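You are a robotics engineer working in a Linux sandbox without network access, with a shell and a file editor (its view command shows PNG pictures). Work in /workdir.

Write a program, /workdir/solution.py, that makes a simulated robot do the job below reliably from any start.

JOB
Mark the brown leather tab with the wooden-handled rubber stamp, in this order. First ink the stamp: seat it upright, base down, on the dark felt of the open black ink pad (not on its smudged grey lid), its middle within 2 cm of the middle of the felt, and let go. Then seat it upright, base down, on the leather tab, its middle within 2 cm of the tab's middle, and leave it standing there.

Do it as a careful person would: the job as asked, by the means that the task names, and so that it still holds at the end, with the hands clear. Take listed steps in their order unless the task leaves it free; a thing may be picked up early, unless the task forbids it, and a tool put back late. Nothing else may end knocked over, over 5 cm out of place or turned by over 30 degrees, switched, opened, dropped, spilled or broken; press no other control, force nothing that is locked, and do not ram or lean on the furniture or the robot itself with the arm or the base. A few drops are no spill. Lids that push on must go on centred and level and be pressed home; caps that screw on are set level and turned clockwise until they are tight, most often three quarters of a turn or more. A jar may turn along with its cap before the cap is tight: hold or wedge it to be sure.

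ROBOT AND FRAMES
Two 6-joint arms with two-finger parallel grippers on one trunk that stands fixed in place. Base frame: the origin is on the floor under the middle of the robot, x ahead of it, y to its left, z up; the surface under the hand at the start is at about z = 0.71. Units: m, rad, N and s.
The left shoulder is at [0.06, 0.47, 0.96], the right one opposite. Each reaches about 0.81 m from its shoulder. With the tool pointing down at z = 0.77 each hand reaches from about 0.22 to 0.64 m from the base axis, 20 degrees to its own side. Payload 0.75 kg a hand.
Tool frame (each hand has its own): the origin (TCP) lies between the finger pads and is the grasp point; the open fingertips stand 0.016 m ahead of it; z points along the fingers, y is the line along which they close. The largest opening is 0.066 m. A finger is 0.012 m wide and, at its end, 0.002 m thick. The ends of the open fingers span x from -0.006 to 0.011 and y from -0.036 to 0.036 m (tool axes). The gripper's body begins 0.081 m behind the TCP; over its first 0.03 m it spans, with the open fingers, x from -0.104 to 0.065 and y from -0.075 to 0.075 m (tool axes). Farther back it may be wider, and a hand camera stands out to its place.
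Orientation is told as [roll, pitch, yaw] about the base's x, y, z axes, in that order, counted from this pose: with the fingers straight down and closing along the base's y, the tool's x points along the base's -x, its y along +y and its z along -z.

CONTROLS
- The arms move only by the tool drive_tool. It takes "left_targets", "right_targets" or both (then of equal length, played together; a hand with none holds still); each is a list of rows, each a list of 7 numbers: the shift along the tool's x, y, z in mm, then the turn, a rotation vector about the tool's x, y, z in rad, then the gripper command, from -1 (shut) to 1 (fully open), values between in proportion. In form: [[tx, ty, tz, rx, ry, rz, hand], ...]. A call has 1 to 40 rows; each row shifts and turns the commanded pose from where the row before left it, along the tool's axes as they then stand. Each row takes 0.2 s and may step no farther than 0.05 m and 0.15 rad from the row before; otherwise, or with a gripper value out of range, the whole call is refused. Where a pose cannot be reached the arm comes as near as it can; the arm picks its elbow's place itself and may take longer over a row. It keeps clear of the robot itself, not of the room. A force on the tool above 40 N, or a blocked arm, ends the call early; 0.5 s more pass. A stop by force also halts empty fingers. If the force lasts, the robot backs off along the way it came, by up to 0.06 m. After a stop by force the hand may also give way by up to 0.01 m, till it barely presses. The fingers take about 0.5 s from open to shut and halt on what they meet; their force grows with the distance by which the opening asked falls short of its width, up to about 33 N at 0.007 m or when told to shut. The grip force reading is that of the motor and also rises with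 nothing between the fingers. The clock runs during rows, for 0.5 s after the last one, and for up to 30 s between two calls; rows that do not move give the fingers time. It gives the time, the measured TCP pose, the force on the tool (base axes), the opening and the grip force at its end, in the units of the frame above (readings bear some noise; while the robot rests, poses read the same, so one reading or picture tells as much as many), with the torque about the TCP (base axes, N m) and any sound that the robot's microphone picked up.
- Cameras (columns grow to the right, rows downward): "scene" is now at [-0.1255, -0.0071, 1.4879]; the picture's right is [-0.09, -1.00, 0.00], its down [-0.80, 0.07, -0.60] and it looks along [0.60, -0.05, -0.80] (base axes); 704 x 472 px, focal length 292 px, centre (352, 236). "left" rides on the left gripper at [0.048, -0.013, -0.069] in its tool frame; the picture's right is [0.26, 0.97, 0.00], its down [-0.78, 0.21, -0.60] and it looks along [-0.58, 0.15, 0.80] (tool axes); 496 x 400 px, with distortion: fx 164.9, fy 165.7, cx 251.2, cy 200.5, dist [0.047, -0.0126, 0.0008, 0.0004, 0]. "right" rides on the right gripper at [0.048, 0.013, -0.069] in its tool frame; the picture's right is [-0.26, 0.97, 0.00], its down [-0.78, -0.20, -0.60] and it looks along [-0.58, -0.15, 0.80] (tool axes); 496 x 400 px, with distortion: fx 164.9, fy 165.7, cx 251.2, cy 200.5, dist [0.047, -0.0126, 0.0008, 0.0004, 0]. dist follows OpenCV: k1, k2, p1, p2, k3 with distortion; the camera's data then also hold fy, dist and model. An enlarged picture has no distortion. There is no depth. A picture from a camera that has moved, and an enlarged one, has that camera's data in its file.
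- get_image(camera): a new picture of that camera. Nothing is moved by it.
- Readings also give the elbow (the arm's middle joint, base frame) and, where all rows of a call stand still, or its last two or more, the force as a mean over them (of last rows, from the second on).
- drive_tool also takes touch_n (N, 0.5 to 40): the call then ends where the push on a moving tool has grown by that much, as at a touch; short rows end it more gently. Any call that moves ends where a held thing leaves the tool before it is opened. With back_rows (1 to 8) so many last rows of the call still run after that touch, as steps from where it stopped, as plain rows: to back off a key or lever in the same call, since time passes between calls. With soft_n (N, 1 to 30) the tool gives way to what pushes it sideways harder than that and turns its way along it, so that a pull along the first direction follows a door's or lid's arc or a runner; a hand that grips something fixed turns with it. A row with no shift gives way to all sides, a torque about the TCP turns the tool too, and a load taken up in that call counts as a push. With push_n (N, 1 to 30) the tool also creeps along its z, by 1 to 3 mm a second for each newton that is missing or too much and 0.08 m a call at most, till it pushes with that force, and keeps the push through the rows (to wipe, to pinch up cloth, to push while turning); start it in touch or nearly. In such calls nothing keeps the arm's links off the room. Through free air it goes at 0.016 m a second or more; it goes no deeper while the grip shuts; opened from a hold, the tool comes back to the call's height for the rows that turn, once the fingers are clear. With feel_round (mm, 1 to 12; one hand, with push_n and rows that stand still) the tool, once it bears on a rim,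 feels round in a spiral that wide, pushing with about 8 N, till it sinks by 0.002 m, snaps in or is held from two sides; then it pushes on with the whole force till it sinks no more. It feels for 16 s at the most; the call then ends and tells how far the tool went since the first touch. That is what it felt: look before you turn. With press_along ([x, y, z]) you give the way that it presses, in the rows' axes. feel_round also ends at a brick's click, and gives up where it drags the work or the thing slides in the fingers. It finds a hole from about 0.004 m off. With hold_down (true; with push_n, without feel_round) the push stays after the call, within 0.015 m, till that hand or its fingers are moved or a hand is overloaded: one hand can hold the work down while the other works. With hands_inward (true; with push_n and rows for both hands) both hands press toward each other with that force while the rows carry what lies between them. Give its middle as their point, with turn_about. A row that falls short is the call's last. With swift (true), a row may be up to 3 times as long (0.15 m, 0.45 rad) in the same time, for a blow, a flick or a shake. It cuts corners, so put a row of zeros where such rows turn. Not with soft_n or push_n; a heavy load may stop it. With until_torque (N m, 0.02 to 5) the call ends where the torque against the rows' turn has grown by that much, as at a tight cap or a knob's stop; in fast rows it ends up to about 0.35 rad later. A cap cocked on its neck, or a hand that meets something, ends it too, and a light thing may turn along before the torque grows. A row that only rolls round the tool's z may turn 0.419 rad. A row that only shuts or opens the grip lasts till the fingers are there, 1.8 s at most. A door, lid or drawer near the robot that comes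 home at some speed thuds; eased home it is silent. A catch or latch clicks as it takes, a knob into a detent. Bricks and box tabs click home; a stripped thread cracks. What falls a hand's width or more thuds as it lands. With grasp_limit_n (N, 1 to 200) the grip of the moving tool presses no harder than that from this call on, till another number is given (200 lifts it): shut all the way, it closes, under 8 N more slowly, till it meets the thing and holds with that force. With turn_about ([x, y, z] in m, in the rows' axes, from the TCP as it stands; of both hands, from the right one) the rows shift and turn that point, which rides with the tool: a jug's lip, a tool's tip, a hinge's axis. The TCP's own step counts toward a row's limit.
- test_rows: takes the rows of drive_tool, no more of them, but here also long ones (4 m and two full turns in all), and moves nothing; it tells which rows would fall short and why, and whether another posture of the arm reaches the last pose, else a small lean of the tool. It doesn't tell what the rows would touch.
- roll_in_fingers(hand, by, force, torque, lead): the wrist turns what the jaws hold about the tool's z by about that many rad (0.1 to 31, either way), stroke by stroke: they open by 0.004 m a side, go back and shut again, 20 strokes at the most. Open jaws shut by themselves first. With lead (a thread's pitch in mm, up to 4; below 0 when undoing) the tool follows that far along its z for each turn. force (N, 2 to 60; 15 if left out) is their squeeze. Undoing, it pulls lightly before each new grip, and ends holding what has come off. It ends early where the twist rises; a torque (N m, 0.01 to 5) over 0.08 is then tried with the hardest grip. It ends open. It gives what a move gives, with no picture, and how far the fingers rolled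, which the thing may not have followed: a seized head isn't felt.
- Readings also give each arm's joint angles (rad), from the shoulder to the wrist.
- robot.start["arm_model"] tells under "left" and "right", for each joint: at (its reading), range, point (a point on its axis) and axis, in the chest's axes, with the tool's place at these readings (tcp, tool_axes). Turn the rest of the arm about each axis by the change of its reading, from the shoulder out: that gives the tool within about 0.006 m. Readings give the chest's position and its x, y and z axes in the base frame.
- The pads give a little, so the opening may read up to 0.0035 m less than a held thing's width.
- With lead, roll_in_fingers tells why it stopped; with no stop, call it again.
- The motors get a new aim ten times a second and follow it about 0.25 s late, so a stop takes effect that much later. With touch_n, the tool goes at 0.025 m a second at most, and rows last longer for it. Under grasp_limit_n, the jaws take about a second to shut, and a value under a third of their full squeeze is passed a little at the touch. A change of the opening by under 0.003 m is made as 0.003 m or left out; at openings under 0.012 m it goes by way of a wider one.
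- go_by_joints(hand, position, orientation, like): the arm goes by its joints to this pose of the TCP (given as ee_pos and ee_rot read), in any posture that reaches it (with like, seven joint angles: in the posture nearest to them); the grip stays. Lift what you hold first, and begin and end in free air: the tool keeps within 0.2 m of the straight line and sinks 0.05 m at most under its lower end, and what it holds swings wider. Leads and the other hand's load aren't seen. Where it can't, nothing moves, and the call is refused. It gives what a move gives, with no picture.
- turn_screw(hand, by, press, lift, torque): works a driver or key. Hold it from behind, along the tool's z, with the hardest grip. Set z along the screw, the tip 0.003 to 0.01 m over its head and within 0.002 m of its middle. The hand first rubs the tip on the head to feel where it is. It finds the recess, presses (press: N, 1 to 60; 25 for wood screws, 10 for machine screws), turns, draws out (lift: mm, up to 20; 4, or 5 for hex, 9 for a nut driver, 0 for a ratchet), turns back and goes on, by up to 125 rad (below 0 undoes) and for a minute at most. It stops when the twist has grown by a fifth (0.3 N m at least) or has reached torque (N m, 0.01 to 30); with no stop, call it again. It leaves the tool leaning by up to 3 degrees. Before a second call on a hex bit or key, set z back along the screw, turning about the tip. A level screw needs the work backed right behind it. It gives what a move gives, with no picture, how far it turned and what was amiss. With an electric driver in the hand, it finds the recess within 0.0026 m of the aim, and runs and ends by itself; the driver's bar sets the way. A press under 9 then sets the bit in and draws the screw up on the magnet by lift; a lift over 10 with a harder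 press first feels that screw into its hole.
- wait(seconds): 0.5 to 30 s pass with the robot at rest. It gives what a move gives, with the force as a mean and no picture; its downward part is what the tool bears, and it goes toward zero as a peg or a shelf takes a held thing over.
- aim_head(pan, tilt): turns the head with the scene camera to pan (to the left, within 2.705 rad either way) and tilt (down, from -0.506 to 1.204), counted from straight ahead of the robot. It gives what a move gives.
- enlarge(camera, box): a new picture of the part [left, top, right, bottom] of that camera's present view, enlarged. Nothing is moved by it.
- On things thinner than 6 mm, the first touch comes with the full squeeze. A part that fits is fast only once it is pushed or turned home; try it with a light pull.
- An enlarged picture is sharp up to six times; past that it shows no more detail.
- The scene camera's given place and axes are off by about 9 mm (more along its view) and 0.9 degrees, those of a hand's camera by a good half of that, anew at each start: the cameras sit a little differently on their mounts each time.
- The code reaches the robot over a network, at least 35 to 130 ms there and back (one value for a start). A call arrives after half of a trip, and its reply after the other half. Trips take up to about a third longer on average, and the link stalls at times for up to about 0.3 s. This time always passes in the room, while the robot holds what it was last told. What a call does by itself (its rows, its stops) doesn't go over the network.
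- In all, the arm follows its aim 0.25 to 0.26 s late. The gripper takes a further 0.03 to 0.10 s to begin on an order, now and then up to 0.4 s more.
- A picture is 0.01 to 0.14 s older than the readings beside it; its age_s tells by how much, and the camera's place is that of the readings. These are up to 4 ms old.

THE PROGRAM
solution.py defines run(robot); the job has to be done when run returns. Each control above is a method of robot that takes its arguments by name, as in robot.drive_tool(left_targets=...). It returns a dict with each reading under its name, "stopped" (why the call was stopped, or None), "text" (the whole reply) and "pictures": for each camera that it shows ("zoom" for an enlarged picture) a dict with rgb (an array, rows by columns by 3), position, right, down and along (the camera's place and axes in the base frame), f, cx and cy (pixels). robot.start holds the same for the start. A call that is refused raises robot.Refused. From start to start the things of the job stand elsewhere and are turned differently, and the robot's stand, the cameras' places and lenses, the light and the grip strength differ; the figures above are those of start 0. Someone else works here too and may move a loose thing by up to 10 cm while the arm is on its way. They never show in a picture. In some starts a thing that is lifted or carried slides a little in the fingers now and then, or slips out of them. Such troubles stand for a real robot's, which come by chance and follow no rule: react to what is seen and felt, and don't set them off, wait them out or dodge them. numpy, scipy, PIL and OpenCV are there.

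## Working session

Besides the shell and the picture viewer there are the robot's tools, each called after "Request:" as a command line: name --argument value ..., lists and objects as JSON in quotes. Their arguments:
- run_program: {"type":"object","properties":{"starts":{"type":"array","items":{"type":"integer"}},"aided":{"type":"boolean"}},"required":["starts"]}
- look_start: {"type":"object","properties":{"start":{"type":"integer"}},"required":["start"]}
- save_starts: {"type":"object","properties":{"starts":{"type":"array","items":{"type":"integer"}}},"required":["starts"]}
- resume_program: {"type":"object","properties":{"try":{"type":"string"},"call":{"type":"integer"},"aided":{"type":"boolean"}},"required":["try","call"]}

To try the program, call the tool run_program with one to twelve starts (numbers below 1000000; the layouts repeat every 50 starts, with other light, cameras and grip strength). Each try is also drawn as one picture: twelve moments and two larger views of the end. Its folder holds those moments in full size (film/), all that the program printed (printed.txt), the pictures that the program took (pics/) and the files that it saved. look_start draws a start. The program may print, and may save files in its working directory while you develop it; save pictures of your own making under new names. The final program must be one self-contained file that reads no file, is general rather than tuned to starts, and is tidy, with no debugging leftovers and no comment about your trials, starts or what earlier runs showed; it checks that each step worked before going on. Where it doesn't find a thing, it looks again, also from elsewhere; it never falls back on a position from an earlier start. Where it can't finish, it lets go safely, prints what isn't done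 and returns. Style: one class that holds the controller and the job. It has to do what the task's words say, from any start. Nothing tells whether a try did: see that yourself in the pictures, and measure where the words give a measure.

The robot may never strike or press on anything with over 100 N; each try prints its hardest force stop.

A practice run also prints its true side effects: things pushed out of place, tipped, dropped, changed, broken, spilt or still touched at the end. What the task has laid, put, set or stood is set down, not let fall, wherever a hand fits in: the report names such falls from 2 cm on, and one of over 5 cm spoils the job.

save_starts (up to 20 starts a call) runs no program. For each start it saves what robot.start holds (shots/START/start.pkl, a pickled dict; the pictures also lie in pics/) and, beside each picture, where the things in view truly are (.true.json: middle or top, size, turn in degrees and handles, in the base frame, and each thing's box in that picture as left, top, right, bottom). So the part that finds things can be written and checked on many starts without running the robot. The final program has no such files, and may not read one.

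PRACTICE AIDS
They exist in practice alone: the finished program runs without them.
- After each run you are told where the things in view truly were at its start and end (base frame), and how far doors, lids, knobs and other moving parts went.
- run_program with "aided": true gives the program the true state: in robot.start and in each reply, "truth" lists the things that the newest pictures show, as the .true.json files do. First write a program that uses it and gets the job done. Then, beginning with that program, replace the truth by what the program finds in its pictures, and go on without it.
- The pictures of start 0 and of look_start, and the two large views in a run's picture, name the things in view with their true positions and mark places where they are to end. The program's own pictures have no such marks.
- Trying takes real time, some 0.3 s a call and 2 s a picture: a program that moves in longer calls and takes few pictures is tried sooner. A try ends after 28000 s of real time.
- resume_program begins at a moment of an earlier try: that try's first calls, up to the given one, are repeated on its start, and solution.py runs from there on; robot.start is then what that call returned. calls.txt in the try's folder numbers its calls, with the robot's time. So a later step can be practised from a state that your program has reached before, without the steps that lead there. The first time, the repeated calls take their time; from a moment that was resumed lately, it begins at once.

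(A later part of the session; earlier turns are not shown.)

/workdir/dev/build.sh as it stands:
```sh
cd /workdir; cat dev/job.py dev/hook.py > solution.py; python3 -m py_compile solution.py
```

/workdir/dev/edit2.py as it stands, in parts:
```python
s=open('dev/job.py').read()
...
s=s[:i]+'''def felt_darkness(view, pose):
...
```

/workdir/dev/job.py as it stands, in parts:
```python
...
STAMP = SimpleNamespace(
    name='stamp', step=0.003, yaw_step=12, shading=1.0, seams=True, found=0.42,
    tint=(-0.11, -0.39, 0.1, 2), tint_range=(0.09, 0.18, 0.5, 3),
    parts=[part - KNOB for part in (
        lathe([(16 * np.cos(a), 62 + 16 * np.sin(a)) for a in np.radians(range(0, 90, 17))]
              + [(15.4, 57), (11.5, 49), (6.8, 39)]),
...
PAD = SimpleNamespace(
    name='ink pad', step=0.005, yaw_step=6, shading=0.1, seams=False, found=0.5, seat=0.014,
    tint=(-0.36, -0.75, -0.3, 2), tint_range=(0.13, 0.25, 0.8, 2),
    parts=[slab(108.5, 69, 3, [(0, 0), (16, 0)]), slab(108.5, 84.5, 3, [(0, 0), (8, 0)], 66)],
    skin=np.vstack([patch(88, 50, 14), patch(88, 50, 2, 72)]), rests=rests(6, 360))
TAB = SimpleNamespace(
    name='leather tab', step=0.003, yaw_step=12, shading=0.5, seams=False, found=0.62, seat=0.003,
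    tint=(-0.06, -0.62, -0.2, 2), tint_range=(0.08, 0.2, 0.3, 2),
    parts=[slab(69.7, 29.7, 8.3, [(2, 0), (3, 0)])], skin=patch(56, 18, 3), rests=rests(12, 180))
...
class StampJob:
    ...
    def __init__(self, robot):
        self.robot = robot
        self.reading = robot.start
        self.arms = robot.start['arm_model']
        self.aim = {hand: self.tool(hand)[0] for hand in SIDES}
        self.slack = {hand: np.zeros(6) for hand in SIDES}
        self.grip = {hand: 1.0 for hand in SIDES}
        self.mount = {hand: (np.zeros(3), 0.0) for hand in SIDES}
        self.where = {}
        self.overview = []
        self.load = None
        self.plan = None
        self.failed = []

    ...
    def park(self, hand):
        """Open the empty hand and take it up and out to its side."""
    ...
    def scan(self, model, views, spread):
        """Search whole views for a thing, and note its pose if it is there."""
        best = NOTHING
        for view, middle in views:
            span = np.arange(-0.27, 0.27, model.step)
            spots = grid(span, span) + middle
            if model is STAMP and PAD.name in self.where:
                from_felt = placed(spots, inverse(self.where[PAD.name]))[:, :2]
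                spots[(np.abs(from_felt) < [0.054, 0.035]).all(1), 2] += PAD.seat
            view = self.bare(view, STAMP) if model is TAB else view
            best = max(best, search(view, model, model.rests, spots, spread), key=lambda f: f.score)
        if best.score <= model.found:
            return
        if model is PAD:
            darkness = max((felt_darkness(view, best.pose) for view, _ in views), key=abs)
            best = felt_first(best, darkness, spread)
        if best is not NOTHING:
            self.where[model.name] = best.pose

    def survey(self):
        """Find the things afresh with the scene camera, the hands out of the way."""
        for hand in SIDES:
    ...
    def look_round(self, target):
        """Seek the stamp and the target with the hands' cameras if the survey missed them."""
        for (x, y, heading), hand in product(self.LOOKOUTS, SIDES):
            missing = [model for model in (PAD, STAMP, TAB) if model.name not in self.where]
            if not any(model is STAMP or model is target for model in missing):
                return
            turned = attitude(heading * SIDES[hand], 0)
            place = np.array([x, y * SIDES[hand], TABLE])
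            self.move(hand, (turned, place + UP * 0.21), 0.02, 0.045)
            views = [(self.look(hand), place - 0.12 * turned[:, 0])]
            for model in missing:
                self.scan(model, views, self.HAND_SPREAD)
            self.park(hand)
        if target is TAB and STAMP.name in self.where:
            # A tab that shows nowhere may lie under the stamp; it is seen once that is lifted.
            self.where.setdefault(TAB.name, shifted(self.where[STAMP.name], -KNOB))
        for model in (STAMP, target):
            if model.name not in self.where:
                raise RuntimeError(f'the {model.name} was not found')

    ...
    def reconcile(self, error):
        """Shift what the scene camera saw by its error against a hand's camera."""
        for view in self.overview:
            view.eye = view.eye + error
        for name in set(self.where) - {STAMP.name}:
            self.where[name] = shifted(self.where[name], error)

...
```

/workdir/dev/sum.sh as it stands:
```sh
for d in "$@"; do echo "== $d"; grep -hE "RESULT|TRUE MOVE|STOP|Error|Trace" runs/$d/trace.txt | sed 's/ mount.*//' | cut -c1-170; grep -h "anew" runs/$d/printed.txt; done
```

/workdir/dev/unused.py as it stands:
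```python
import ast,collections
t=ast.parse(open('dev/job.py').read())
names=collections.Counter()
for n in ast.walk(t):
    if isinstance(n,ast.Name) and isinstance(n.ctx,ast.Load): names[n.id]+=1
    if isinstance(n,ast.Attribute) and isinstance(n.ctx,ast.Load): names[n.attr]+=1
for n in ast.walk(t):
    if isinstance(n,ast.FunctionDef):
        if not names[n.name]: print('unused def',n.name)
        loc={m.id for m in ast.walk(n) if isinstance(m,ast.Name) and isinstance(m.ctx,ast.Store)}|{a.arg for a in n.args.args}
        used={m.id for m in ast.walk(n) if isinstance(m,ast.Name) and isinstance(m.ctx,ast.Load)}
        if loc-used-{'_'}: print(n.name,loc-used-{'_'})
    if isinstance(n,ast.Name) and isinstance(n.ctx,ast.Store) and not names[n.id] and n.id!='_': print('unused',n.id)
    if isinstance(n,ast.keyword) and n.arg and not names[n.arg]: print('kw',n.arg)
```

```bash
cd /workdir; cp dev/job.py solution.py; cut -c1-170 runs/020_start45/trace.txt | sed -n '22,200p' | grep -v "home_in" | head -150
```

```text
    pic 8 ink pad 9 0.85 v0.7 [257.  64. 714.] err [-7. -5.  4.] yaw 7 lean 2/None 0.2s
  move bring_over l 1 calls, off [-0.2  0.8  0.7] call 34
    pic 9 held 0.75 v0.7 [ 2.8  0.  -9.1] open 0.0257 30.5 foot 0.745 0.742 err [-1.  1.  3.] yaw 8 lean 1/1 Fz -6.4
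  move set_down l 1 calls, off [ 0.5 -0.2  2.6] call 36
    pic 10 held 0.75 v0.7 [ 2.8  0.  -9.1] open 0.0257 30.5 foot 0.726 0.724 err [-2.  1.  3.] yaw 7 lean 2/0 Fz 10.2
  move set_down l 1 calls, off [ 2.  -3.9  0.7] call 42
    pic 11 stamp 9 0.76 v1.0 [254.  67. 788.] err [-5. -1.  3.] yaw 7 lean 2/0 0.2s
    pic 12 ink pad 60 0.86 v0.7 [247.  50. 716.] err [-17. -19.   6.] yaw -0 lean 0/None 2.5s
    pic 13 ink pad 60 0.64 v0.4 [250.  50. 710.] err [-14. -19.   0.] yaw -0 lean 0/None 1.5s
    pic 12 stamp 75 0.80 v0.8 [245.  51. 788.] err [-14. -17.   3.] yaw -0 lean 0/0 7.3s
    pic 13 stamp 75 0.82 v0.8 [245.  51. 787.] err [-14. -17.   2.] yaw -0 lean 0/0 5.7s
    pic 13 leather tab 15 0.51 v0.3 [ 233. -170.  710.] err [-15. -16.   1.] yaw -0 lean 0/0 0.6s
RESULT ink pad True TRUE off [-5. -1.] yaw 0 tilt 0 seen [2] t 72.8 mount {'l': (array([  0.5, -10.6,  -0.7]), 0.85), 'r': (array([0., 0., 0.]), 0.0)}
  move look_round l 2 calls, off [ 6.  -0.5  5.2] call 52
  move look_round r 2 calls, off [1.7 1.1 3.4] call 57
    pic 15 leather tab 15 0.93 v1.0 [ 256. -158.  709.] err [ 8. -4.  0.] yaw 6 lean 1/0 1.0s
plan right 135 24 11.6 direct True 0.4s t 108.0
  move hover r 3 calls, off [ 1.7  0.4 -0. ] call 63
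    pic 16 stamp 9 0.73 v1.0 [261.  70. 780.] err [ 2.  2. -5.] yaw 5 lean 3/0 0.2s
plan right 60 8 2.1 direct True 1.0s t 115.3
  move hover r 2 calls, off [1.5 2.9 6.7] call 66
    pic 17 stamp 9 0.75 v1.0 [260.  69. 785.] err [ 1.  1. -0.] yaw 5 lean 3/0 0.2s
plan right 60 8 0.7 direct True 0.6s t 120.7
    pic 18 stamp 9 0.74 v1.0 [259.  70. 783.] err [-0.  2. -2.] yaw 5 lean 2/0 0.2s
    pic 19 stamp 9 0.75 v1.0 [258.  70. 782.] err [-1.  2. -3.] yaw 6 lean 3/0 0.4s
    pic 20 stamp 9 0.73 v1.0 [258.  70. 781.] err [-1.  2. -4.] yaw 6 lean 2/0 0.3s
  move lift r 2 calls, off [-1.6 -3.2 -3.1] call 76
    pic 21 held 0.77 v0.7 [ 1.6  0.  -8.7] open 0.0251 31.7 foot 0.745 0.75 err [-3.  4. -4.] yaw 4 lean 2/1 Fz -8.4
  move bring_over r 4 calls, off [-1.7  1.3  2.6] call 81
    pic 22 held 0.75 v0.7 [ 1.6  0.  -8.7] open 0.0251 30.5 foot 0.750 0.752 err [-2.  4. -2.] yaw 5 lean 1/3 Fz -7.0
    pic 22 leather tab 9 0.91 v1.0 [ 248. -160.  708.] err [-0. -6. -1.] yaw 7 lean 1/0 0.2s
    pic 23 held 0.74 v0.7 [ 1.6  0.  -8.7] open 0.0251 30.5 foot 0.750 0.752 err [-2.  4. -2.] yaw 5 lean 1/3 Fz -7.0
  move stand_at r 4 calls, off [-1.1  1.4  0. ] call 87
  move set_down r 1 calls, off [ 0.9  0.5 -0.9] call 88
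    pic 24 held 0.76 v0.7 [ 1.6  0.  -8.7] open 0.0251 31.1 foot 0.719 0.724 err [-4.  4. -4.] yaw 4 lean 3/0 Fz 8.5
  move set_down r 1 calls, off [-1.4  4.3 -2.3] call 94
    pic 25 ink pad 60 0.85 v0.7 [247.  51. 715.] err [-17. -18.   5.] yaw -0 lean 0/None 2.3s
    pic 26 ink pad 60 0.64 v0.4 [250.  50. 710.] err [-14. -19.   0.] yaw -0 lean 0/None 1.3s
    pic 25 stamp 75 0.79 v0.8 [249.  49. 787.] err [-13. -17.   2.] yaw -1 lean 0/0 7.0s
    pic 26 stamp 75 0.81 v0.8 [249.  49. 787.] err [-13. -17.   2.] yaw -1 lean 0/0 5.6s
    pic 26 leather tab 15 0.51 v0.3 [ 233. -170.  710.] err [-15. -16.   1.] yaw -0 lean 0/0 0.4s
  move look_round l 2 calls, off [1.2 1.4 1.2] call 103
  move look_round r 2 calls, off [-0.6 -1.9  1. ] call 108
    pic 28 leather tab 15 0.93 v1.0 [ 255. -158.  709.] err [ 7. -4.  0.] yaw 6 lean 1/0 1.0s
plan right 135 24 11.7 direct True 0.6s t 193.6
  move hover r 3 calls, off [ 0.7  0.  -0.9] call 114
    pic 29 stamp 9 0.74 v1.0 [265.  68. 781.] err [ 3.  2. -4.] yaw 5 lean 2/0 0.2s
plan right 105 8 1.1 direct True 1.0s t 201.0
  move hover r 1 calls, off [ 1.7  1.8 -1.5] call 116
    pic 30 stamp 9 0.72 v1.0 [266.  68. 783.] err [ 4.  2. -2.] yaw 5 lean 3/0 0.2s
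plan right 105 8 -1.2 direct True 0.6s t 204.2
    pic 31 stamp 9 0.74 v1.0 [265.  68. 782.] err [ 3.  2. -3.] yaw 5 lean 2/0 0.2s
    pic 32 stamp 9 0.77 v1.0 [264.  68. 782.] err [ 2.  2. -3.] yaw 5 lean 3/0 0.2s
    pic 33 stamp 9 0.75 v1.0 [263.  69. 781.] err [ 1.  3. -4.] yaw 5 lean 2/0 0.3s
  move lift r 2 calls, off [-0.1 -1.2 -1.5] call 130
    pic 34 held 0.70 v0.8 [ -0.4   0.  -10.5] open 0.0251 31.5 foot 0.747 0.751 err [-2.  2. -4.] yaw 5 lean 2/1 Fz -7.9
  move bring_over r 3 calls, off [-0.1 -0.1  2.4] call 134
    pic 35 held 0.64 v0.7 [-1.9 -3.  -9.8] open 0.0248 30.6 foot 0.749 0.753 err [ 1.  4. -4.] yaw 6 lean 4/2 Fz -5.9
    pic 35 leather tab 9 0.82 v0.7 [ 257. -164.  707.] err [  9. -10.  -2.] yaw 6 lean 3/0 0.2s
  move bring_over r 1 calls, off [ 0.5 -0.7  1.3] call 136
    pic 36 held 0.63 v0.7 [-1.9 -3.  -9.8] open 0.0248 31.3 foot 0.747 0.75 err [ 1.  4. -4.] yaw 6 lean 3/2 Fz -7.0
    pic 36 leather tab 9 0.88 v1.0 [ 253. -161.  706.] err [ 5. -7. -3.] yaw 6 lean 3/0 0.1s
    pic 37 held 0.63 v0.7 [-1.9 -3.  -9.8] open 0.0248 31.3 foot 0.747 0.75 err [ 1.  4. -4.] yaw 6 lean 3/2 Fz -7.0
  move stand_at r 3 calls, off [ 2.  -0.5 -1.6] call 141
  move set_down r 1 calls, off [-0.2 -0.8  0.2] call 142
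    pic 38 held 0.72 v0.7 [-1.9 -3.  -9.8] open 0.0248 30.8 foot 0.717 0.724 err [-0.  4. -6.] yaw 4 lean 2/1 Fz 8.8
  move set_down r 1 calls, off [-0.9 -1.7 -4. ] call 148
    pic 39 ink pad 60 0.85 v0.7 [247.  51. 715.] err [-17. -18.   5.] yaw -0 lean 0/None 2.7s
    pic 40 ink pad 60 0.64 v0.4 [250.  50. 710.] err [-14. -19.   0.] yaw -0 lean 0/None 1.6s
    pic 39 stamp 75 0.80 v0.8 [246.  47. 787.] err [-14. -17.   2.] yaw -1 lean 0/0 7.6s
    pic 40 stamp 75 0.82 v0.8 [246.  47. 787.] err [-14. -17.   2.] yaw -1 lean 0/0 6.6s
    pic 40 leather tab 15 0.51 v0.3 [ 233. -170.  710.] err [-15. -16.   1.] yaw -0 lean 0/0 0.7s
  move look_round l 2 calls, off [ 1.4 -0.7  0.1] call 157
  move look_round r 2 calls, off [ 1.8  1.  -0.8] call 162
    pic 42 leather tab 15 0.94 v1.0 [ 255. -158.  709.] err [ 7. -4.  0.] yaw 6 lean 1/0 1.1s
plan right 135 24 11.9 direct True 0.7s t 284.1
  move hover r 3 calls, off [2.3 2.9 0.3] call 168
    pic 43 stamp 9 0.73 v1.0 [263.  66. 780.] err [ 3.  2. -5.] yaw 5 lean 3/0 0.2s
plan right 60 8 2.7 direct True 1.0s t 291.3
  move hover r 3 calls, off [ 0.  -0.4 -1.1] call 172
    pic 44 stamp 9 0.73 v1.0 [261.  66. 785.] err [ 1.  2. -0.] yaw 5 lean 3/0 0.2s
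plan right 60 8 2.4 direct True 0.6s t 297.8
    pic 45 stamp 9 0.72 v1.0 [260.  66. 783.] err [-0.  2. -2.] yaw 5 lean 2/0 0.2s
    pic 46 stamp 9 0.76 v1.0 [260.  66. 782.] err [-0.  2. -3.] yaw 5 lean 3/0 0.3s
    pic 47 stamp 9 0.73 v1.0 [259.  66. 782.] err [-1.  2. -3.] yaw 5 lean 2/0 0.3s
  move lift r 1 calls, off [ 0.   0.7 -3.6] call 184
    pic 48 held 0.76 v0.7 [  0.8   0.  -10.8] open 0.0248 31.2 foot 0.745 0.749 err [-4.  4. -3.] yaw 4 lean 2/2 Fz -8.6
  move bring_over r 4 calls, off [0.3 0.7 2.1] call 189
    pic 49 held 0.75 v0.7 [  0.8   0.  -10.8] open 0.0248 30.7 foot 0.750 0.751 err [-2.  4. -1.] yaw 5 lean 1/4 Fz -7.6
    pic 49 leather tab 9 0.92 v0.9 [ 247. -160.  708.] err [-1. -6. -1.] yaw 7 lean 1/0 0.2s
    pic 50 held 0.76 v0.7 [  0.8   0.  -10.8] open 0.0248 30.7 foot 0.750 0.751 err [-2.  4. -1.] yaw 5 lean 1/4 Fz -7.6
  move stand_at r 4 calls, off [-0.1  0.3 -0.7] call 195
  move set_down r 1 calls, off [ 1.   0.4 -0. ] call 196
    pic 51 held 0.76 v0.7 [  0.8   0.  -10.8] open 0.0248 30.8 foot 0.719 0.724 err [-3.  3. -4.] yaw 5 lean 2/2 Fz 9.9
  move set_down r 1 calls, off [ 0.9  0.4 -3.8] call 202
    pic 52 ink pad 60 0.85 v0.7 [247.  51. 715.] err [-17. -18.   5.] yaw -0 lean 0/None 2.5s
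    pic 53 ink pad 60 0.64 v0.4 [250.  50. 710.] err [-14. -19.   0.] yaw -0 lean 0/None 1.7s
    pic 52 stamp 75 0.79 v0.8 [248.  45. 787.] err [-13. -17.   2.] yaw -0 lean 0/0 7.7s
    pic 53 stamp 75 0.82 v0.8 [248.  45. 787.] err [-13. -17.   2.] yaw -0 lean 0/0 6.5s
    pic 53 leather tab 15 0.51 v0.3 [ 233. -170.  710.] err [-15. -16.   1.] yaw 0 lean 0/0 0.7s
  move look_round l 2 calls, off [ 1.8  1.3 -1.1] call 211
  move look_round r 2 calls, off [ 2.8  0.7 -0.1] call 216
    pic 55 leather tab 15 0.93 v1.0 [ 255. -158.  709.] err [ 7. -4.  0.] yaw 6 lean 1/0 0.9s
plan right 135 24 12.0 direct True 0.4s t 376.1
  move hover r 3 calls, off [-0.4  1.6 -0.9] call 222
    pic 56 stamp 9 0.74 v1.0 [264.  64. 781.] err [ 3.  2. -4.] yaw 6 lean 3/0 0.1s
plan right 105 8 2.6 direct True 0.2s t 383.1
  move hover r 2 calls, off [ 0.7 -0.6  0.2] call 225
    pic 57 stamp 9 0.72 v1.0 [265.  64. 783.] err [ 4.  2. -2.] yaw 6 lean 2/0 0.1s
plan right 105 8 0.5 direct True 0.1s t 386.4
    pic 58 stamp 9 0.73 v1.0 [264.  64. 782.] err [ 3.  2. -3.] yaw 6 lean 2/0 0.1s
    pic 59 stamp 9 0.75 v1.0 [263.  64. 782.] err [ 2.  2. -3.] yaw 6 lean 3/0 0.1s
    pic 60 stamp 9 0.76 v1.0 [262.  64. 781.] err [ 1.  2. -4.] yaw 6 lean 2/0 0.2s
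  move lift r 2 calls, off [0.8 0.2 1.4] call 238
    pic 61 held 0.72 v0.8 [  0.    0.  -10.5] open 0.0251 30.7 foot 0.749 0.754 err [-2.  2. -5.] yaw 5 lean 2/1 Fz -8.2
  move bring_over r 3 calls, off [-0.3  1.6  2.9] call 242
    pic 62 held 0.68 v0.8 [-1.6 -2.7 -9.2] open 0.0251 30.6 foot 0.749 0.752 err [ 0.  4. -4.] yaw 5 lean 1/3 Fz -6.5
    pic 62 leather tab 9 0.80 v0.7 [ 254. -161.  701.] err [ 6. -7. -8.] yaw 7 lean 1/0 0.1s
  move bring_over r 1 calls, off [-0.4 -0.7  1.5] call 244
    pic 63 held 0.65 v0.8 [-1.6 -2.7 -9.2] open 0.0251 31.4 foot 0.741 0.744 err [ 1.  3. -3.] yaw 6 lean 1/4 Fz -6.8
    pic 63 leather tab 9 0.86 v1.0 [ 253. -160.  706.] err [ 5. -6. -3.] yaw 7 lean 3/0 0.1s
    pic 64 held 0.65 v0.8 [-1.6 -2.7 -9.2] open 0.0251 31.4 foot 0.741 0.744 err [ 1.  3. -3.] yaw 6 lean 1/4 Fz -6.8
  move stand_at r 3 calls, off [ 1.1 -1.   0.2] call 249
  move set_down r 1 calls, off [ 0.4  1.  -0.7] call 250
    pic 65 held 0.73 v0.8 [-1.6 -2.7 -9.2] open 0.0251 30.9 foot 0.718 0.724 err [-1.  5. -5.] yaw 4 lean 2/1 Fz 10.0
  move set_down r 1 calls, off [ 2.1  0.5 -2.9] call 256
    pic 66 ink pad 60 0.85 v0.7 [247.  51. 715.] err [-17. -18.   5.] yaw -0 lean 0/None 1.7s
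    pic 67 ink pad 60 0.64 v0.4 [250.  50. 710.] err [-14. -19.   0.] yaw -0 lean 0/None 1.1s
    pic 66 stamp 75 0.79 v0.8 [246.  44. 788.] err [-14. -17.   3.] yaw -1 lean 0/0 4.9s
    pic 67 stamp 75 0.81 v0.8 [246.  44. 788.] err [-14. -17.   3.] yaw -1 lean 0/0 4.2s
    pic 67 leather tab 15 0.51 v0.3 [ 233. -170.  710.] err [-15. -16.   1.] yaw -0 lean 0/0 0.5s
  move look_round l 2 calls, off [ 1.9 -0.6 -0.3] call 265
  move look_round r 2 calls, off [ 1.4 -0.6  2.8] call 270
    pic 69 leather tab 15 0.93 v1.0 [ 255. -158.  709.] err [ 7. -4.  0.] yaw 6 lean 0/0 0.6s
plan right 135 24 12.0 direct True 0.3s t 455.6
  move hover r 3 calls, off [0.  0.6 1.5] call 276
    pic 70 stamp 9 0.73 v1.0 [263.  63. 781.] err [ 3.  2. -4.] yaw 5 lean 3/0 0.1s
plan right 135 24 3.5 direct True 0.2s t 462.6
  move hover r 1 calls, off [-1.3 -0.7 -0.4] call 278
    pic 71 stamp 9 0.72 v1.0 [264.  62. 779.] err [ 4.  1. -6.] yaw 5 lean 2/0 0.1s
plan right 60 8 3.4 direct True 0.1s t 464.1
  move hover r 4 calls, off [ 0.8 -0.9 -6. ] call 283
    pic 72 stamp 9 0.73 v1.0 [261.  63. 784.] err [ 1.  2. -1.] yaw 5 lean 3/0 0.1s
plan right 60 8 4.1 direct True 0.4s t 470.7
    pic 73 stamp 9 0.74 v1.0 [260.  63. 783.] err [ 0.  2. -2.] yaw 5 lean 3/0 0.1s
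    pic 74 stamp 9 0.74 v1.0 [260.  63. 782.] err [-0.  2. -3.] yaw 5 lean 3/0 0.1s
    pic 75 stamp 9 0.73 v1.0 [259.  63. 781.] err [-1.  2. -4.] yaw 5 lean 3/0 0.2s
  move lift r 2 calls, off [-1.2  0.2 -0.3] call 294
    pic 76 held 0.76 v0.8 [ 1.7 -2.3 -8.9] open 0.0251 30.7 foot 0.748 0.752 err [-1.  3. -4.] yaw 5 lean 2/3 Fz -6.2
  move bring_over r 4 calls, off [-1.1  0.7  3.4] call 299
```

```bash
cd /workdir; cut -c1-190 runs/020_start45/trace.txt | tail -62; echo; cut -c1-170 runs/020_start47/trace.txt | grep -v home_in | sed -n 1,60p
```

```text
    pic 71 stamp 9 0.72 v1.0 [264.  62. 779.] err [ 4.  1. -6.] yaw 5 lean 2/0 0.1s
plan right 60 8 3.4 direct True 0.1s t 464.1
  move hover r 4 calls, off [ 0.8 -0.9 -6. ] call 283
    pic 72 stamp 9 0.73 v1.0 [261.  63. 784.] err [ 1.  2. -1.] yaw 5 lean 3/0 0.1s
plan right 60 8 4.1 direct True 0.4s t 470.7
  move home_in r 2 calls, off [0.7 0.2 0.7] call 286
    pic 73 stamp 9 0.74 v1.0 [260.  63. 783.] err [ 0.  2. -2.] yaw 5 lean 3/0 0.1s
  move home_in r 1 calls, off [-0.1 -0.4 -0.1] call 288
    pic 74 stamp 9 0.74 v1.0 [260.  63. 782.] err [-0.  2. -3.] yaw 5 lean 3/0 0.1s
  move home_in r 1 calls, off [ 1.7 -0.6  0.5] call 290
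    pic 75 stamp 9 0.73 v1.0 [259.  63. 781.] err [-1.  2. -4.] yaw 5 lean 3/0 0.2s
  move lift r 2 calls, off [-1.2  0.2 -0.3] call 294
    pic 76 held 0.76 v0.8 [ 1.7 -2.3 -8.9] open 0.0251 30.7 foot 0.748 0.752 err [-1.  3. -4.] yaw 5 lean 2/3 Fz -6.2
  move bring_over r 4 calls, off [-1.1  0.7  3.4] call 299
    pic 77 held 0.70 v0.7 [  0.6  -2.6 -10.4] open 0.0242 27.8 foot 0.752 0.756 err [-0.  3. -3.] yaw 6 lean 3/0 Fz -6.5
    pic 77 leather tab 9 0.92 v0.9 [ 247. -160.  709.] err [-1. -6. -0.] yaw 7 lean 1/0 0.1s
    pic 78 held 0.70 v0.7 [  0.6  -2.6 -10.4] open 0.0242 27.8 foot 0.752 0.756 err [ 1.  4. -3.] yaw 6 lean 3/0 Fz -6.5
  move stand_at r 4 calls, off [-0.5  0.6 -2. ] call 305
  move set_down r 1 calls, off [-0.5  0.8  1.6] call 306
    pic 79 held 0.77 v0.7 [  0.6  -2.6 -10.4] open 0.0242 28.1 foot 0.718 0.724 err [-1.  4. -5.] yaw 5 lean 3/1 Fz 9.2
  move set_down r 1 calls, off [-1.2  1.9 -2.8] call 312
    pic 80 ink pad 60 0.85 v0.7 [247.  51. 715.] err [-17. -18.   5.] yaw -0 lean 0/None 1.8s
    pic 81 ink pad 60 0.64 v0.4 [250.  50. 710.] err [-14. -19.   0.] yaw -0 lean 0/None 1.1s
    pic 80 stamp 75 0.80 v0.8 [245.  45. 788.] err [-14. -17.   3.] yaw -1 lean 0/0 4.9s
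    pic 81 stamp 75 0.81 v0.8 [245.  45. 787.] err [-14. -17.   2.] yaw -1 lean 0/0 3.9s
    pic 81 leather tab 15 0.51 v0.3 [ 233. -170.  710.] err [-15. -16.   1.] yaw -0 lean 0/0 0.4s
  move look_round l 2 calls, off [3.3 2.5 0.3] call 321
  move look_round r 2 calls, off [1.7 2.  0.7] call 326
    pic 83 leather tab 15 0.93 v1.0 [ 255. -158.  709.] err [ 7. -4. -0.] yaw 6 lean 0/0 0.7s
plan right 135 24 11.9 direct True 0.3s t 539.5
  move hover r 3 calls, off [2.  3.6 0.5] call 332
    pic 84 stamp 9 0.74 v1.0 [262.  64. 780.] err [ 3.  2. -5.] yaw 5 lean 3/0 0.1s
plan right 135 24 3.5 direct True 0.6s t 546.5
  move hover r 1 calls, off [ 0.8  0.4 -0.6] call 334
    pic 85 stamp 9 0.74 v1.0 [263.  63. 779.] err [ 4.  1. -6.] yaw 5 lean 2/0 0.1s
plan right 135 24 3.8 direct True 0.1s t 548.5
  move home_in r 1 calls, off [ 1.2  0.5 -0.4] call 336
    pic 86 stamp 9 0.73 v1.0 [261.  63. 778.] err [ 2.  1. -7.] yaw 5 lean 2/0 0.1s
  move home_in r 1 calls, off [-0.5 -0.2 -0.4] call 338
    pic 87 stamp 9 0.75 v1.0 [260.  64. 778.] err [ 1.  2. -7.] yaw 5 lean 3/0 0.2s
  move home_in r 1 calls, off [ 0.7  0.5 -0.6] call 340
    pic 88 stamp 9 0.72 v1.0 [259.  64. 778.] err [ 0.  2. -7.] yaw 5 lean 3/0 0.2s
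  move lift r 2 calls, off [-1.7  0.7  0.3] call 344
    pic 89 held 0.67 v0.8 [  0.2   0.  -10.3] open 0.0251 31.1 foot 0.748 0.755 err [-3.  1. -7.] yaw 6 lean 3/2 Fz -8.1
  move bring_over r 3 calls, off [-1.1  2.6  1.6] call 348
    pic 90 held 0.24 v0.8 [  0.2   0.  -10.3] open 0.0245 31.1 foot 0.749 0.754 err [-3.  0. -6.] yaw 8 lean 0/3 Fz -7.1
    pic 90 leather tab 9 0.83 v0.7 [ 259. -163.  704.] err [11. -9. -5.] yaw 6 lean 2/0 0.1s
  move bring_over r 1 calls, off [ 1.  -0.5  2.2] call 350
    pic 91 held 0.40 v0.8 [  0.2   0.  -10.3] open 0.0245 31.1 foot 0.744 0.748 err [-3. -0. -6.] yaw 9 lean 2/5 Fz -7.9
    pic 91 leather tab 9 0.87 v0.8 [ 254. -161.  703.] err [ 6. -7. -6.] yaw 8 lean 2/0 0.1s
  move bring_over r 2 calls, off [1.7 0.1 1.5] call 353
    pic 92 held 0.42 v0.8 [ -0.4  -3.2 -12.1] open 0.0245 30.7 foot 0.736 0.74 err [-0.  0. -4.] yaw 5 lean 4/3 Fz -8.4
    pic 92 leather tab 9 0.51 v0.5 [ 253. -155.  704.] err [ 5. -1. -5.] yaw 6 lean 2/0 0.1s
    pic 92 leather tab 93 0.51 v0.5 [ 253. -155.  706.] err [ 5. -1. -3.] yaw 6 lean 2/0 1.3s
  move set_down r 1 calls, off [-0.6  1.2  0.2] call 355
    pic 93 held 0.67 v0.8 [ -0.   -3.5 -11.6] open 0.0245 30.9 foot 0.710 0.713 err [ 1.  2. -4.] yaw 6 lean 9/7 Fz 10.3
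  move set_down r 1 calls, off [-2.7 -3.5 -1.1] call 361
    pic 94 stamp 9 0.71 v1.0 [ 261. -160.  771.] err [ 2.  1. -3.] yaw 7 lean 2/0 0.2s
    pic 95 ink pad 60 0.86 v0.7 [247.  51. 715.] err [-17. -18.   5.] yaw -0 lean 0/None 1.9s
    pic 96 ink pad 60 0.64 v0.4 [250.  50. 710.] err [-14. -19.   0.] yaw 0 lean 0/None 1.2s
    pic 96 stamp 75 0.70 v0.7 [ 245. -177.  773.] err [-14. -16.  -1.] yaw -0 lean 0/0 4.6s
RESULT leather tab True TRUE off [11. -7.] yaw 2 tilt 0 seen [['ink pad', 'stamp']] t 586.6 mount {'l': (array([  0.5, -10.6,  -0.7]), 0.85), 'r': (array([-5. , -3.8, 11.5]), 0.96)}

    pic 0 ink pad 60 0.88 v1.0 [518. -34. 704.] err [12. 20. -6.] yaw 1 lean 0/None 1.7s
    pic 1 ink pad 60 0.90 v1.0 [518. -34. 704.] err [12. 20. -6.] yaw 1 lean 0/None 1.3s
    pic 0 stamp 75 0.68 v1.0 [370. 270. 769.] err [ 5. 18. -2.] yaw -1 lean 0/0 5.5s
    pic 0 leather tab 15 0.40 v0.7 [264. 442. 707.] err [-88. 575.  -2.] yaw -53 lean 0/0 1.1s
    pic 1 leather tab 15 0.94 v1.0 [ 360. -113.  706.] err [ 8. 20. -3.] yaw 1 lean 0/0 0.6s
plan left -45 0 0.2 direct False 0.8s t 7.6
  move hover l 2 calls, off [-3.6  0.7 -0.7] call 10
    pic 2 stamp 9 0.75 v1.0 [367. 251. 772.] err [ 2. -1.  1.] yaw 2 lean 1/0 0.2s
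plan left -45 0 -5.8 direct False 0.9s t 27.4
    pic 3 stamp 9 0.79 v1.0 [365. 251. 772.] err [ 0. -1.  1.] yaw 2 lean 1/0 0.2s
    pic 4 stamp 9 0.81 v1.0 [365. 250. 771.] err [-0. -2.  0.] yaw 2 lean 1/0 0.2s
    pic 5 stamp 9 0.79 v1.0 [365. 250. 771.] err [-0. -2. -0.] yaw 2 lean 1/0 0.2s
  move lift l 3 calls, off [-0.6 -0.2  0.5] call 21
    pic 6 held 0.76 v0.7 [  0.5   0.  -10.3] open 0.0248 30.5 foot 0.747 0.749 err [-1. -2. -1.] yaw 3 lean 1/0 Fz -8.3
  move stand_at l 3 calls, off [ 0.1  0.2 -0.3] call 25
  move set_down l 1 calls, off [-0.3 -1.2 -0.8] call 26
    pic 7 held 0.76 v0.7 [ -0.2  -0.  -11.4] open 0.0248 31.1 foot 0.708 0.71 err [-1. -2. -1.] yaw 2 lean 1/1 Fz 9.3
  move set_down l 3 calls, off [-1.7  0.3 -1. ] call 34
    pic 8 ink pad 60 0.88 v1.0 [518. -34. 704.] err [12. 20. -6.] yaw 1 lean 0/None 2.5s
    pic 9 ink pad 60 0.90 v1.0 [518. -34. 704.] err [12. 20. -6.] yaw 1 lean 0/None 2.0s
    pic 8 stamp 75 0.74 v1.0 [376.  78. 771.] err [ 4. 19. -0.] yaw 1 lean 0/0 7.3s
    pic 8 leather tab 15 0.40 v0.7 [264. 442. 707.] err [-88. 575.  -2.] yaw -53 lean 0/0 1.2s
    pic 9 leather tab 15 0.94 v1.0 [ 360. -113.  706.] err [ 8. 20. -3.] yaw 1 lean 0/0 0.6s
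plan right 75 24 4.2 direct True 0.2s t 61.1
  move hover r 4 calls, off [1.4 1.3 1.4] call 45
    pic 10 stamp 9 0.74 v1.0 [369.  63. 776.] err [-3.  4.  5.] yaw -4 lean 4/0 0.3s
plan right 75 24 -2.8 direct True 0.2s t 87.6
    pic 11 stamp 9 0.75 v1.0 [371.  61. 776.] err [-1.  2.  5.] yaw -4 lean 4/0 0.2s
    pic 12 stamp 9 0.73 v1.0 [371.  60. 775.] err [-1.  1.  4.] yaw -4 lean 4/0 0.2s
    pic 13 stamp 9 0.71 v1.0 [372.  59. 775.] err [-0. -0.  4.] yaw -4 lean 4/0 0.2s
  AIM off 0.054 step 55
  move lift r 3 calls, off [ 1.3 -0.8  0.6] call 56
    pic 14 held 0.68 v0.8 [ 2.5 -0.  -9. ] open 0.0251 30.3 foot 0.748 0.744 err [1. 2. 4.] yaw -5 lean 4/1 Fz -6.7
  move bring_over r 3 calls, off [ 0.4 -0.3 -2.1] call 60
    pic 15 held 0.72 v0.8 [ 2.5 -0.  -9. ] open 0.0251 31.1 foot 0.740 0.739 err [-1. -1.  1.] yaw -5 lean 0/4 Fz 4.0
    pic 15 ink pad 9 0.81 v0.7 [502. -52. 712.] err [-4.  2.  2.] yaw -4 lean 3/None 0.2s
  move bring_over r 1 calls, off [ 0.8 -0.2  0.1] call 62
    pic 16 held 0.71 v0.8 [ 2.5 -0.  -9. ] open 0.0251 30.9 foot 0.741 0.741 err [-1. -1.  1.] yaw -5 lean 4/1 Fz 2.4
  move set_down r 1 calls, off [ 0.5 -0.3 -1.5] call 64
    pic 17 held 0.73 v0.8 [ 2.5 -0.  -9. ] open 0.0251 30.8 foot 0.724 0.724 err [-1. -1.  1.] yaw -4 lean 4/1 Fz 9.4
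  move set_down r 1 calls, off [ 0.   1.6 -2.3] call 70
    pic 18 stamp 9 0.75 v1.0 [504. -56. 786.] err [-3. -0.  1.] yaw -4 lean 5/0 0.2s
    pic 19 ink pad 60 0.78 v1.0 [517. -34. 704.] err [11. 20. -6.] yaw 1 lean 0/None 2.4s
    pic 20 ink pad 60 0.80 v1.0 [517. -34. 704.] err [11. 20. -6.] yaw 1 lean 0/None 2.0s
    pic 19 stamp 75 0.74 v1.0 [510. -35. 786.] err [ 3. 21.  1.] yaw 0 lean 0/0 7.7s
    pic 20 stamp 75 0.75 v1.0 [510. -35. 786.] err [ 3. 21.  1.] yaw -1 lean 0/0 6.1s
    pic 19 leather tab 15 0.40 v0.7 [264. 442. 707.] err [-88. 575.  -2.] yaw -53 lean 0/0 1.2s
    pic 20 leather tab 15 0.94 v1.0 [ 360. -113.  706.] err [ 8. 20. -3.] yaw 1 lean 0/0 0.6s
RESULT ink pad True TRUE off [ 1. -2.] yaw 0 tilt 0 seen [8] t 118.6 mount {'l': (array([ 2. ,  6. , -1.6]), 0.94), 'r': (array([ 5. ,  2.6, -4.6]), 0.93)}
plan right 45 16 4.4 direct True 0.5s t 118.6
  move hover r 3 calls, off [ 2.7 -0.2  1.5] call 81
    pic 21 stamp 9 0.68 v1.0 [503. -51. 787.] err [-4.  5.  2.] yaw -3 lean 4/0 0.2s
plan right 45 16 -3.3 direct True 0.5s t 144.3
    pic 22 stamp 9 0.70 v1.0 [505. -54. 785.] err [-2.  2.  0.] yaw -4 lean 4/0 0.3s
    pic 23 stamp 9 0.72 v1.0 [506. -56. 786.] err [-1. -0.  1.] yaw -4 lean 4/0 0.1s
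    pic 24 stamp 9 0.73 v1.0 [506. -57. 786.] err [-1. -1.  1.] yaw -4 lean 4/0 0.2s
  move lift r 2 calls, off [-1.5 -1.4  0.5] call 94
    pic 25 held 0.72 v0.8 [  2.  -0. -10.] open 0.0248 31.1 foot 0.750 0.747 err [0. 0. 3.] yaw -4 lean 4/2 Fz -6.4
  move bring_over r 3 calls, off [-0.7 -0.8  2.9] call 98
    pic 26 held 0.63 v0.8 [  2.  -0. -10.] open 0.0248 30.9 foot 0.747 0.744 err [1. 0. 3.] yaw -5 lean 0/2 Fz 4.3
```

```bash
cd /workdir; python3 - <<'EOF'
p='dev/job.py'; s=open(p).read()
def rep(a,b):
    global s
    assert s.count(a)==1,(a,s.count(a)); s=s.replace(a,b)
rep("""        self.where = {}
        self.overview = []
""","""        self.where = {}
        self.seen_by_hand = set()
        self.overview = []
""")
rep("""        self.where = {}
        for model in (PAD, STAMP, TAB):
""","""        self.where, self.seen_by_hand = {}, set()
        for model in (PAD, STAMP, TAB):
""")
rep("""                self.scan(model, views, self.HAND_SPREAD)
            self.park(hand)
""","""                self.scan(model, views, self.HAND_SPREAD)
            self.seen_by_hand |= {model.name for model in missing} & set(self.where)
            self.park(hand)
""")
rep("""        self.where[model.name] = best.pose
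        return True
""","""        self.where[model.name] = best.pose
        self.seen_by_hand.add(model.name)
        return True
""")
rep("""        for name in set(self.where) - {STAMP.name}:
""","""        for name in set(self.where) - self.seen_by_hand:
""")
open(p,'w').write(s)
EOF
diff dev/job_v5.py dev/job.py; python3 dev/unused.py; awk 'length>100' dev/job.py; sh dev/build.sh
```

```text
431a432
>         self.seen_by_hand = set()
574c575
<         self.where = {}
---
>         self.where, self.seen_by_hand = {}, set()
590a592
>             self.seen_by_hand |= {model.name for model in missing} & set(self.where)
628a631
>         self.seen_by_hand.add(model.name)
649c652
<         for name in set(self.where) - {STAMP.name}:
---
>         for name in set(self.where) - self.seen_by_hand:
unused def __init__
kw key
kw key
kw default
kw weights
kw grasp_limit_n
kw key
kw key
kw key
kw default
kw key
kw pan
kw returnPoints
kw key
kw key
kw key
kw push_n
kw press_along
```

Request:
run_program --starts '[45,46]' --aided true

```text
start 45: the program ran to its end; ended at 158 s after 97 calls; force stops 0; side effects: none; picture: runs/021_start45/film.png
truly, at the start (base frame, m): rubber stamp middle [0.413, 0.117, 0.749], turned -90.0 degrees; ink pad top [0.264, 0.069, 0.724], turned -93.0 degrees; middle of the leather tab top [0.248, -0.154, 0.713], turned 160.0 degrees; leather tab middle [0.248, -0.154, 0.712], turned 70.0 degrees; snap fastener middle [0.528, -0.151, 0.712], turned -56.0 degrees; snap fastener middle [0.539, -0.168, 0.712], turned -53.0 degrees; snap fastener middle [0.549, -0.151, 0.712], turned -85.0 degrees; snap fastener middle [0.561, -0.17, 0.712], turned -86.0 degrees; zip bag middle [0.546, -0.091, 0.711], its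 own corners [[0.508, -0.129, 0.711], [0.566, -0.141, 0.711], [0.584, -0.058, 0.711], [0.525, -0.046, 0.711]], 100% lying open; ink pad middle [0.3, 0.067, 0.718], turned -93.0 degrees; snap fastener middle [0.593, -0.117, 0.712], turned -64.0 degrees; snap fastener middle [0.588, -0.099, 0.712], turned -44.0 degrees; snap tray middle [0.582, 0.123, 0.734], turned -90.0 degrees; snap fastener middle [0.598, -0.084, 0.712], turned -17.0 degrees; snap fastener middle [0.591, -0.066, 0.712], turned -18.0 degrees; zip bag middle [0.587, 0.324, 0.742], its own corners [[0.593, 0.386, 0.738], [0.532, 0.354, 0.746], [0.578, 0.264, 0.739], [0.64, 0.299, 0.745]], 100% lying open
truly, at the end (base frame, m): rubber stamp middle [0.252, -0.149, 0.752], turned -108.0 degrees; ink pad top [0.264, 0.069, 0.724], turned -93.0 degrees; middle of the leather tab top [0.248, -0.154, 0.713], turned 160.0 degrees; zip bag middle [0.526, 0.423, 0.741], its own corners [[0.582, 0.434, 0.737], [0.532, 0.482, 0.746], [0.47, 0.414, 0.746], [0.524, 0.369, 0.746]], 100% lying open; zip bag middle [0.552, 0.426, 0.742], its own corners [[0.542, 0.364, 0.743], [0.605, 0.392, 0.744], [0.563, 0.486, 0.741], [0.501, 0.453, 0.751]], 100% lying open; zip bag middle [0.564, 0.36, 0.741], its own corners [[0.513, 0.407, 0.749], [0.507, 0.322, 0.732], [0.611, 0.313, 0.747], [0.618, 0.398, 0.739]], 100% lying open; zip bag middle [0.565, 0.475, 0.742], its own corners [[0.59, 0.414, 0.739], [0.63, 0.482, 0.74], [0.542, 0.533, 0.751], [0.505, 0.464, 0.751]], 100% lying open; zip bag middle [0.557, 0.504, 0.738], its own corners [[0.559, 0.442, 0.736], [0.615, 0.484, 0.738], [0.558, 0.56, 0.725], [0.503, 0.516, 0.724]], 97% lying open; zip bag middle [0.6, 0.445, 0.74], its own corners [[0.603, 0.378, 0.738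], [0.665, 0.43, 0.74], [0.599, 0.509, 0.747], [0.539, 0.455, 0.741]], 100% lying open; zip bag middle [0.587, 0.324, 0.742], its own corners [[0.593, 0.386, 0.738], [0.532, 0.354, 0.746], [0.578, 0.264, 0.739], [0.64, 0.299, 0.745]], 100% lying open; bag wad middle [0.604, 0.386, 0.726], turned -93.0 degrees; bag wad middle [0.604, 0.464, 0.726], turned -87.0 degrees; zip bag middle [0.621, 0.501, 0.743], its own corners [[0.582, 0.542, 0.748], [0.569, 0.483, 0.743], [0.657, 0.462, 0.743], [0.67, 0.521, 0.738]], 100% lying open; zip bag middle [0.65, 0.439, 0.741], its own corners [[0.65, 0.502, 0.737], [0.591, 0.463, 0.744], [0.647, 0.38, 0.737], [0.706, 0.42, 0.748]], 100% lying open; zip bag middle [0.648, 0.367, 0.74], its own corners [[0.584, 0.391, 0.744], [0.598, 0.322, 0.743], [0.707, 0.343, 0.737], [0.692, 0.41, 0.752]], 100% lying open; plastic basin middle [0.635, 0.424, 0.728], turned -90.0 degrees
The stamp stands on the ink pad.
The stamp stands on the leather tab.

start 46: the program ran to its end; ended at 127 s after 80 calls; force stops 0; side effects: none; picture: runs/021_start46/film.png
truly, at the start (base frame, m): rubber stamp middle [0.402, 0.181, 0.749], turned -90.0 degrees; ink pad top [0.271, 0.004, 0.724], turned 160.0 degrees; middle of the leather tab top [0.236, -0.194, 0.713], turned -32.0 degrees; snap fastener middle [0.478, -0.101, 0.712], turned -56.0 degrees; snap fastener middle [0.489, -0.118, 0.712], turned -53.0 degrees; snap fastener middle [0.499, -0.101, 0.712], turned -85.0 degrees; snap fastener middle [0.511, -0.12, 0.712], turned -86.0 degrees; zip bag middle [0.496, -0.041, 0.711], its own corners [[0.458, -0.079, 0.711], [0.516, -0.091, 0.711], [0.534, -0.008, 0.711], [0.475, 0.004, 0.711]], 100% lying open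; snap tray middle [0.532, 0.173, 0.734], turned -90.0 degrees; leather tab middle [0.236, -0.194, 0.712], turned -122.0 degrees; ink pad middle [0.259, -0.03, 0.718], turned 160.0 degrees; snap fastener middle [0.543, -0.067, 0.712], turned -64.0 degrees; zip bag middle [0.537, 0.374, 0.742], its own corners [[0.543, 0.436, 0.738], [0.482, 0.404, 0.746], [0.528, 0.314, 0.739], [0.59, 0.349, 0.745]], 100% lying open; zip bag middle [0.514, 0.41, 0.741], its own corners [[0.463, 0.457, 0.749], [0.457, 0.372, 0.732], [0.561, 0.363, 0.747], [0.568, 0.448, 0.739]], 100% lying open; shank button middle [0.651, -0.056, 0.714], turned -78.0 degrees; shank button middle [0.662, -0.089, 0.714], turned -45.0 degrees
truly, at the end (base frame, m): rubber stamp middle [0.236, -0.197, 0.752], turned 58.0 degrees; ink pad top [0.271, 0.004, 0.724], turned 160.0 degrees; middle of the leather tab top [0.236, -0.194, 0.713], turned -32.0 degrees; zip bag middle [0.476, 0.473, 0.741], its own corners [[0.532, 0.484, 0.737], [0.482, 0.532, 0.746], [0.42, 0.465, 0.746], [0.474, 0.419, 0.746]], 100% lying open; zip bag middle [0.514, 0.41, 0.741], its own corners [[0.463, 0.457, 0.749], [0.457, 0.372, 0.732], [0.561, 0.363, 0.747], [0.568, 0.448, 0.739]], 100% lying open; zip bag middle [0.502, 0.476, 0.742], its own corners [[0.492, 0.414, 0.743], [0.555, 0.442, 0.744], [0.513, 0.536, 0.741], [0.451, 0.503, 0.751]], 100% lying open; zip bag middle [0.537, 0.374, 0.742], its own corners [[0.543, 0.436, 0.738], [0.482, 0.404, 0.746], [0.528, 0.314, 0.739], [0.59, 0.349, 0.745]], 100% lying open; zip bag middle [0.515, 0.525, 0.742], its own corners [[0.54, 0.464, 0.739], [0.58, 0.532, 0.74], [0.492, 0.583, 0.751], [0.455, 0.514, 0.751]], 100% lying open; zip bag middle [0.507, 0.554, 0.738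], its own corners [[0.509, 0.492, 0.736], [0.565, 0.534, 0.738], [0.508, 0.61, 0.725], [0.453, 0.566, 0.724]], 97% lying open; zip bag middle [0.55, 0.495, 0.74], its own corners [[0.553, 0.428, 0.738], [0.615, 0.48, 0.74], [0.549, 0.559, 0.747], [0.489, 0.505, 0.741]], 100% lying open; bag wad middle [0.554, 0.436, 0.726], turned -93.0 degrees; bag wad middle [0.554, 0.514, 0.726], turned -87.0 degrees; zip bag middle [0.598, 0.417, 0.74], its own corners [[0.534, 0.441, 0.744], [0.548, 0.372, 0.743], [0.657, 0.393, 0.737], [0.642, 0.46, 0.752]], 100% lying open; zip bag middle [0.595, 0.375, 0.741], its own corners [[0.639, 0.413, 0.734], [0.57, 0.428, 0.739], [0.551, 0.34, 0.749], [0.621, 0.327, 0.753]], 100% lying open; zip bag middle [0.572, 0.551, 0.743], its own corners [[0.532, 0.592, 0.748], [0.519, 0.533, 0.743], [0.607, 0.512, 0.743], [0.62, 0.571, 0.738]], 100% lying open; zip bag middle [0.6, 0.489, 0.741], its own corners [[0.6, 0.552, 0.737], [0.541, 0.513, 0.744], [0.597, 0.43, 0.737], [0.656, 0.47, 0.748]], 100% lying open
The stamp stands on the ink pad.
The stamp stands on the leather tab.
```

```bash
cd /workdir; sh dev/sum.sh 021_start45 021_start46; cp dev/job.py solution.py; cp dev/job.py dev/job_v6.py; cmp solution.py dev/job.py && echo clean
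```

```text
== 021_start45
RESULT ink pad True TRUE off [-5. -2.] yaw 0 tilt 0 seen [2] t 75.7
RESULT leather tab True TRUE off [4. 5.] yaw 2 tilt 0 seen [['ink pad', 'stamp']] t 157.7
== 021_start46
RESULT ink pad True TRUE off [0. 5.] yaw 0 tilt 0 seen [3] t 64.6
RESULT leather tab True TRUE off [ 0. -3.] yaw 0 tilt 0 seen [['ink pad', 'stamp']] t 126.5
clean
```

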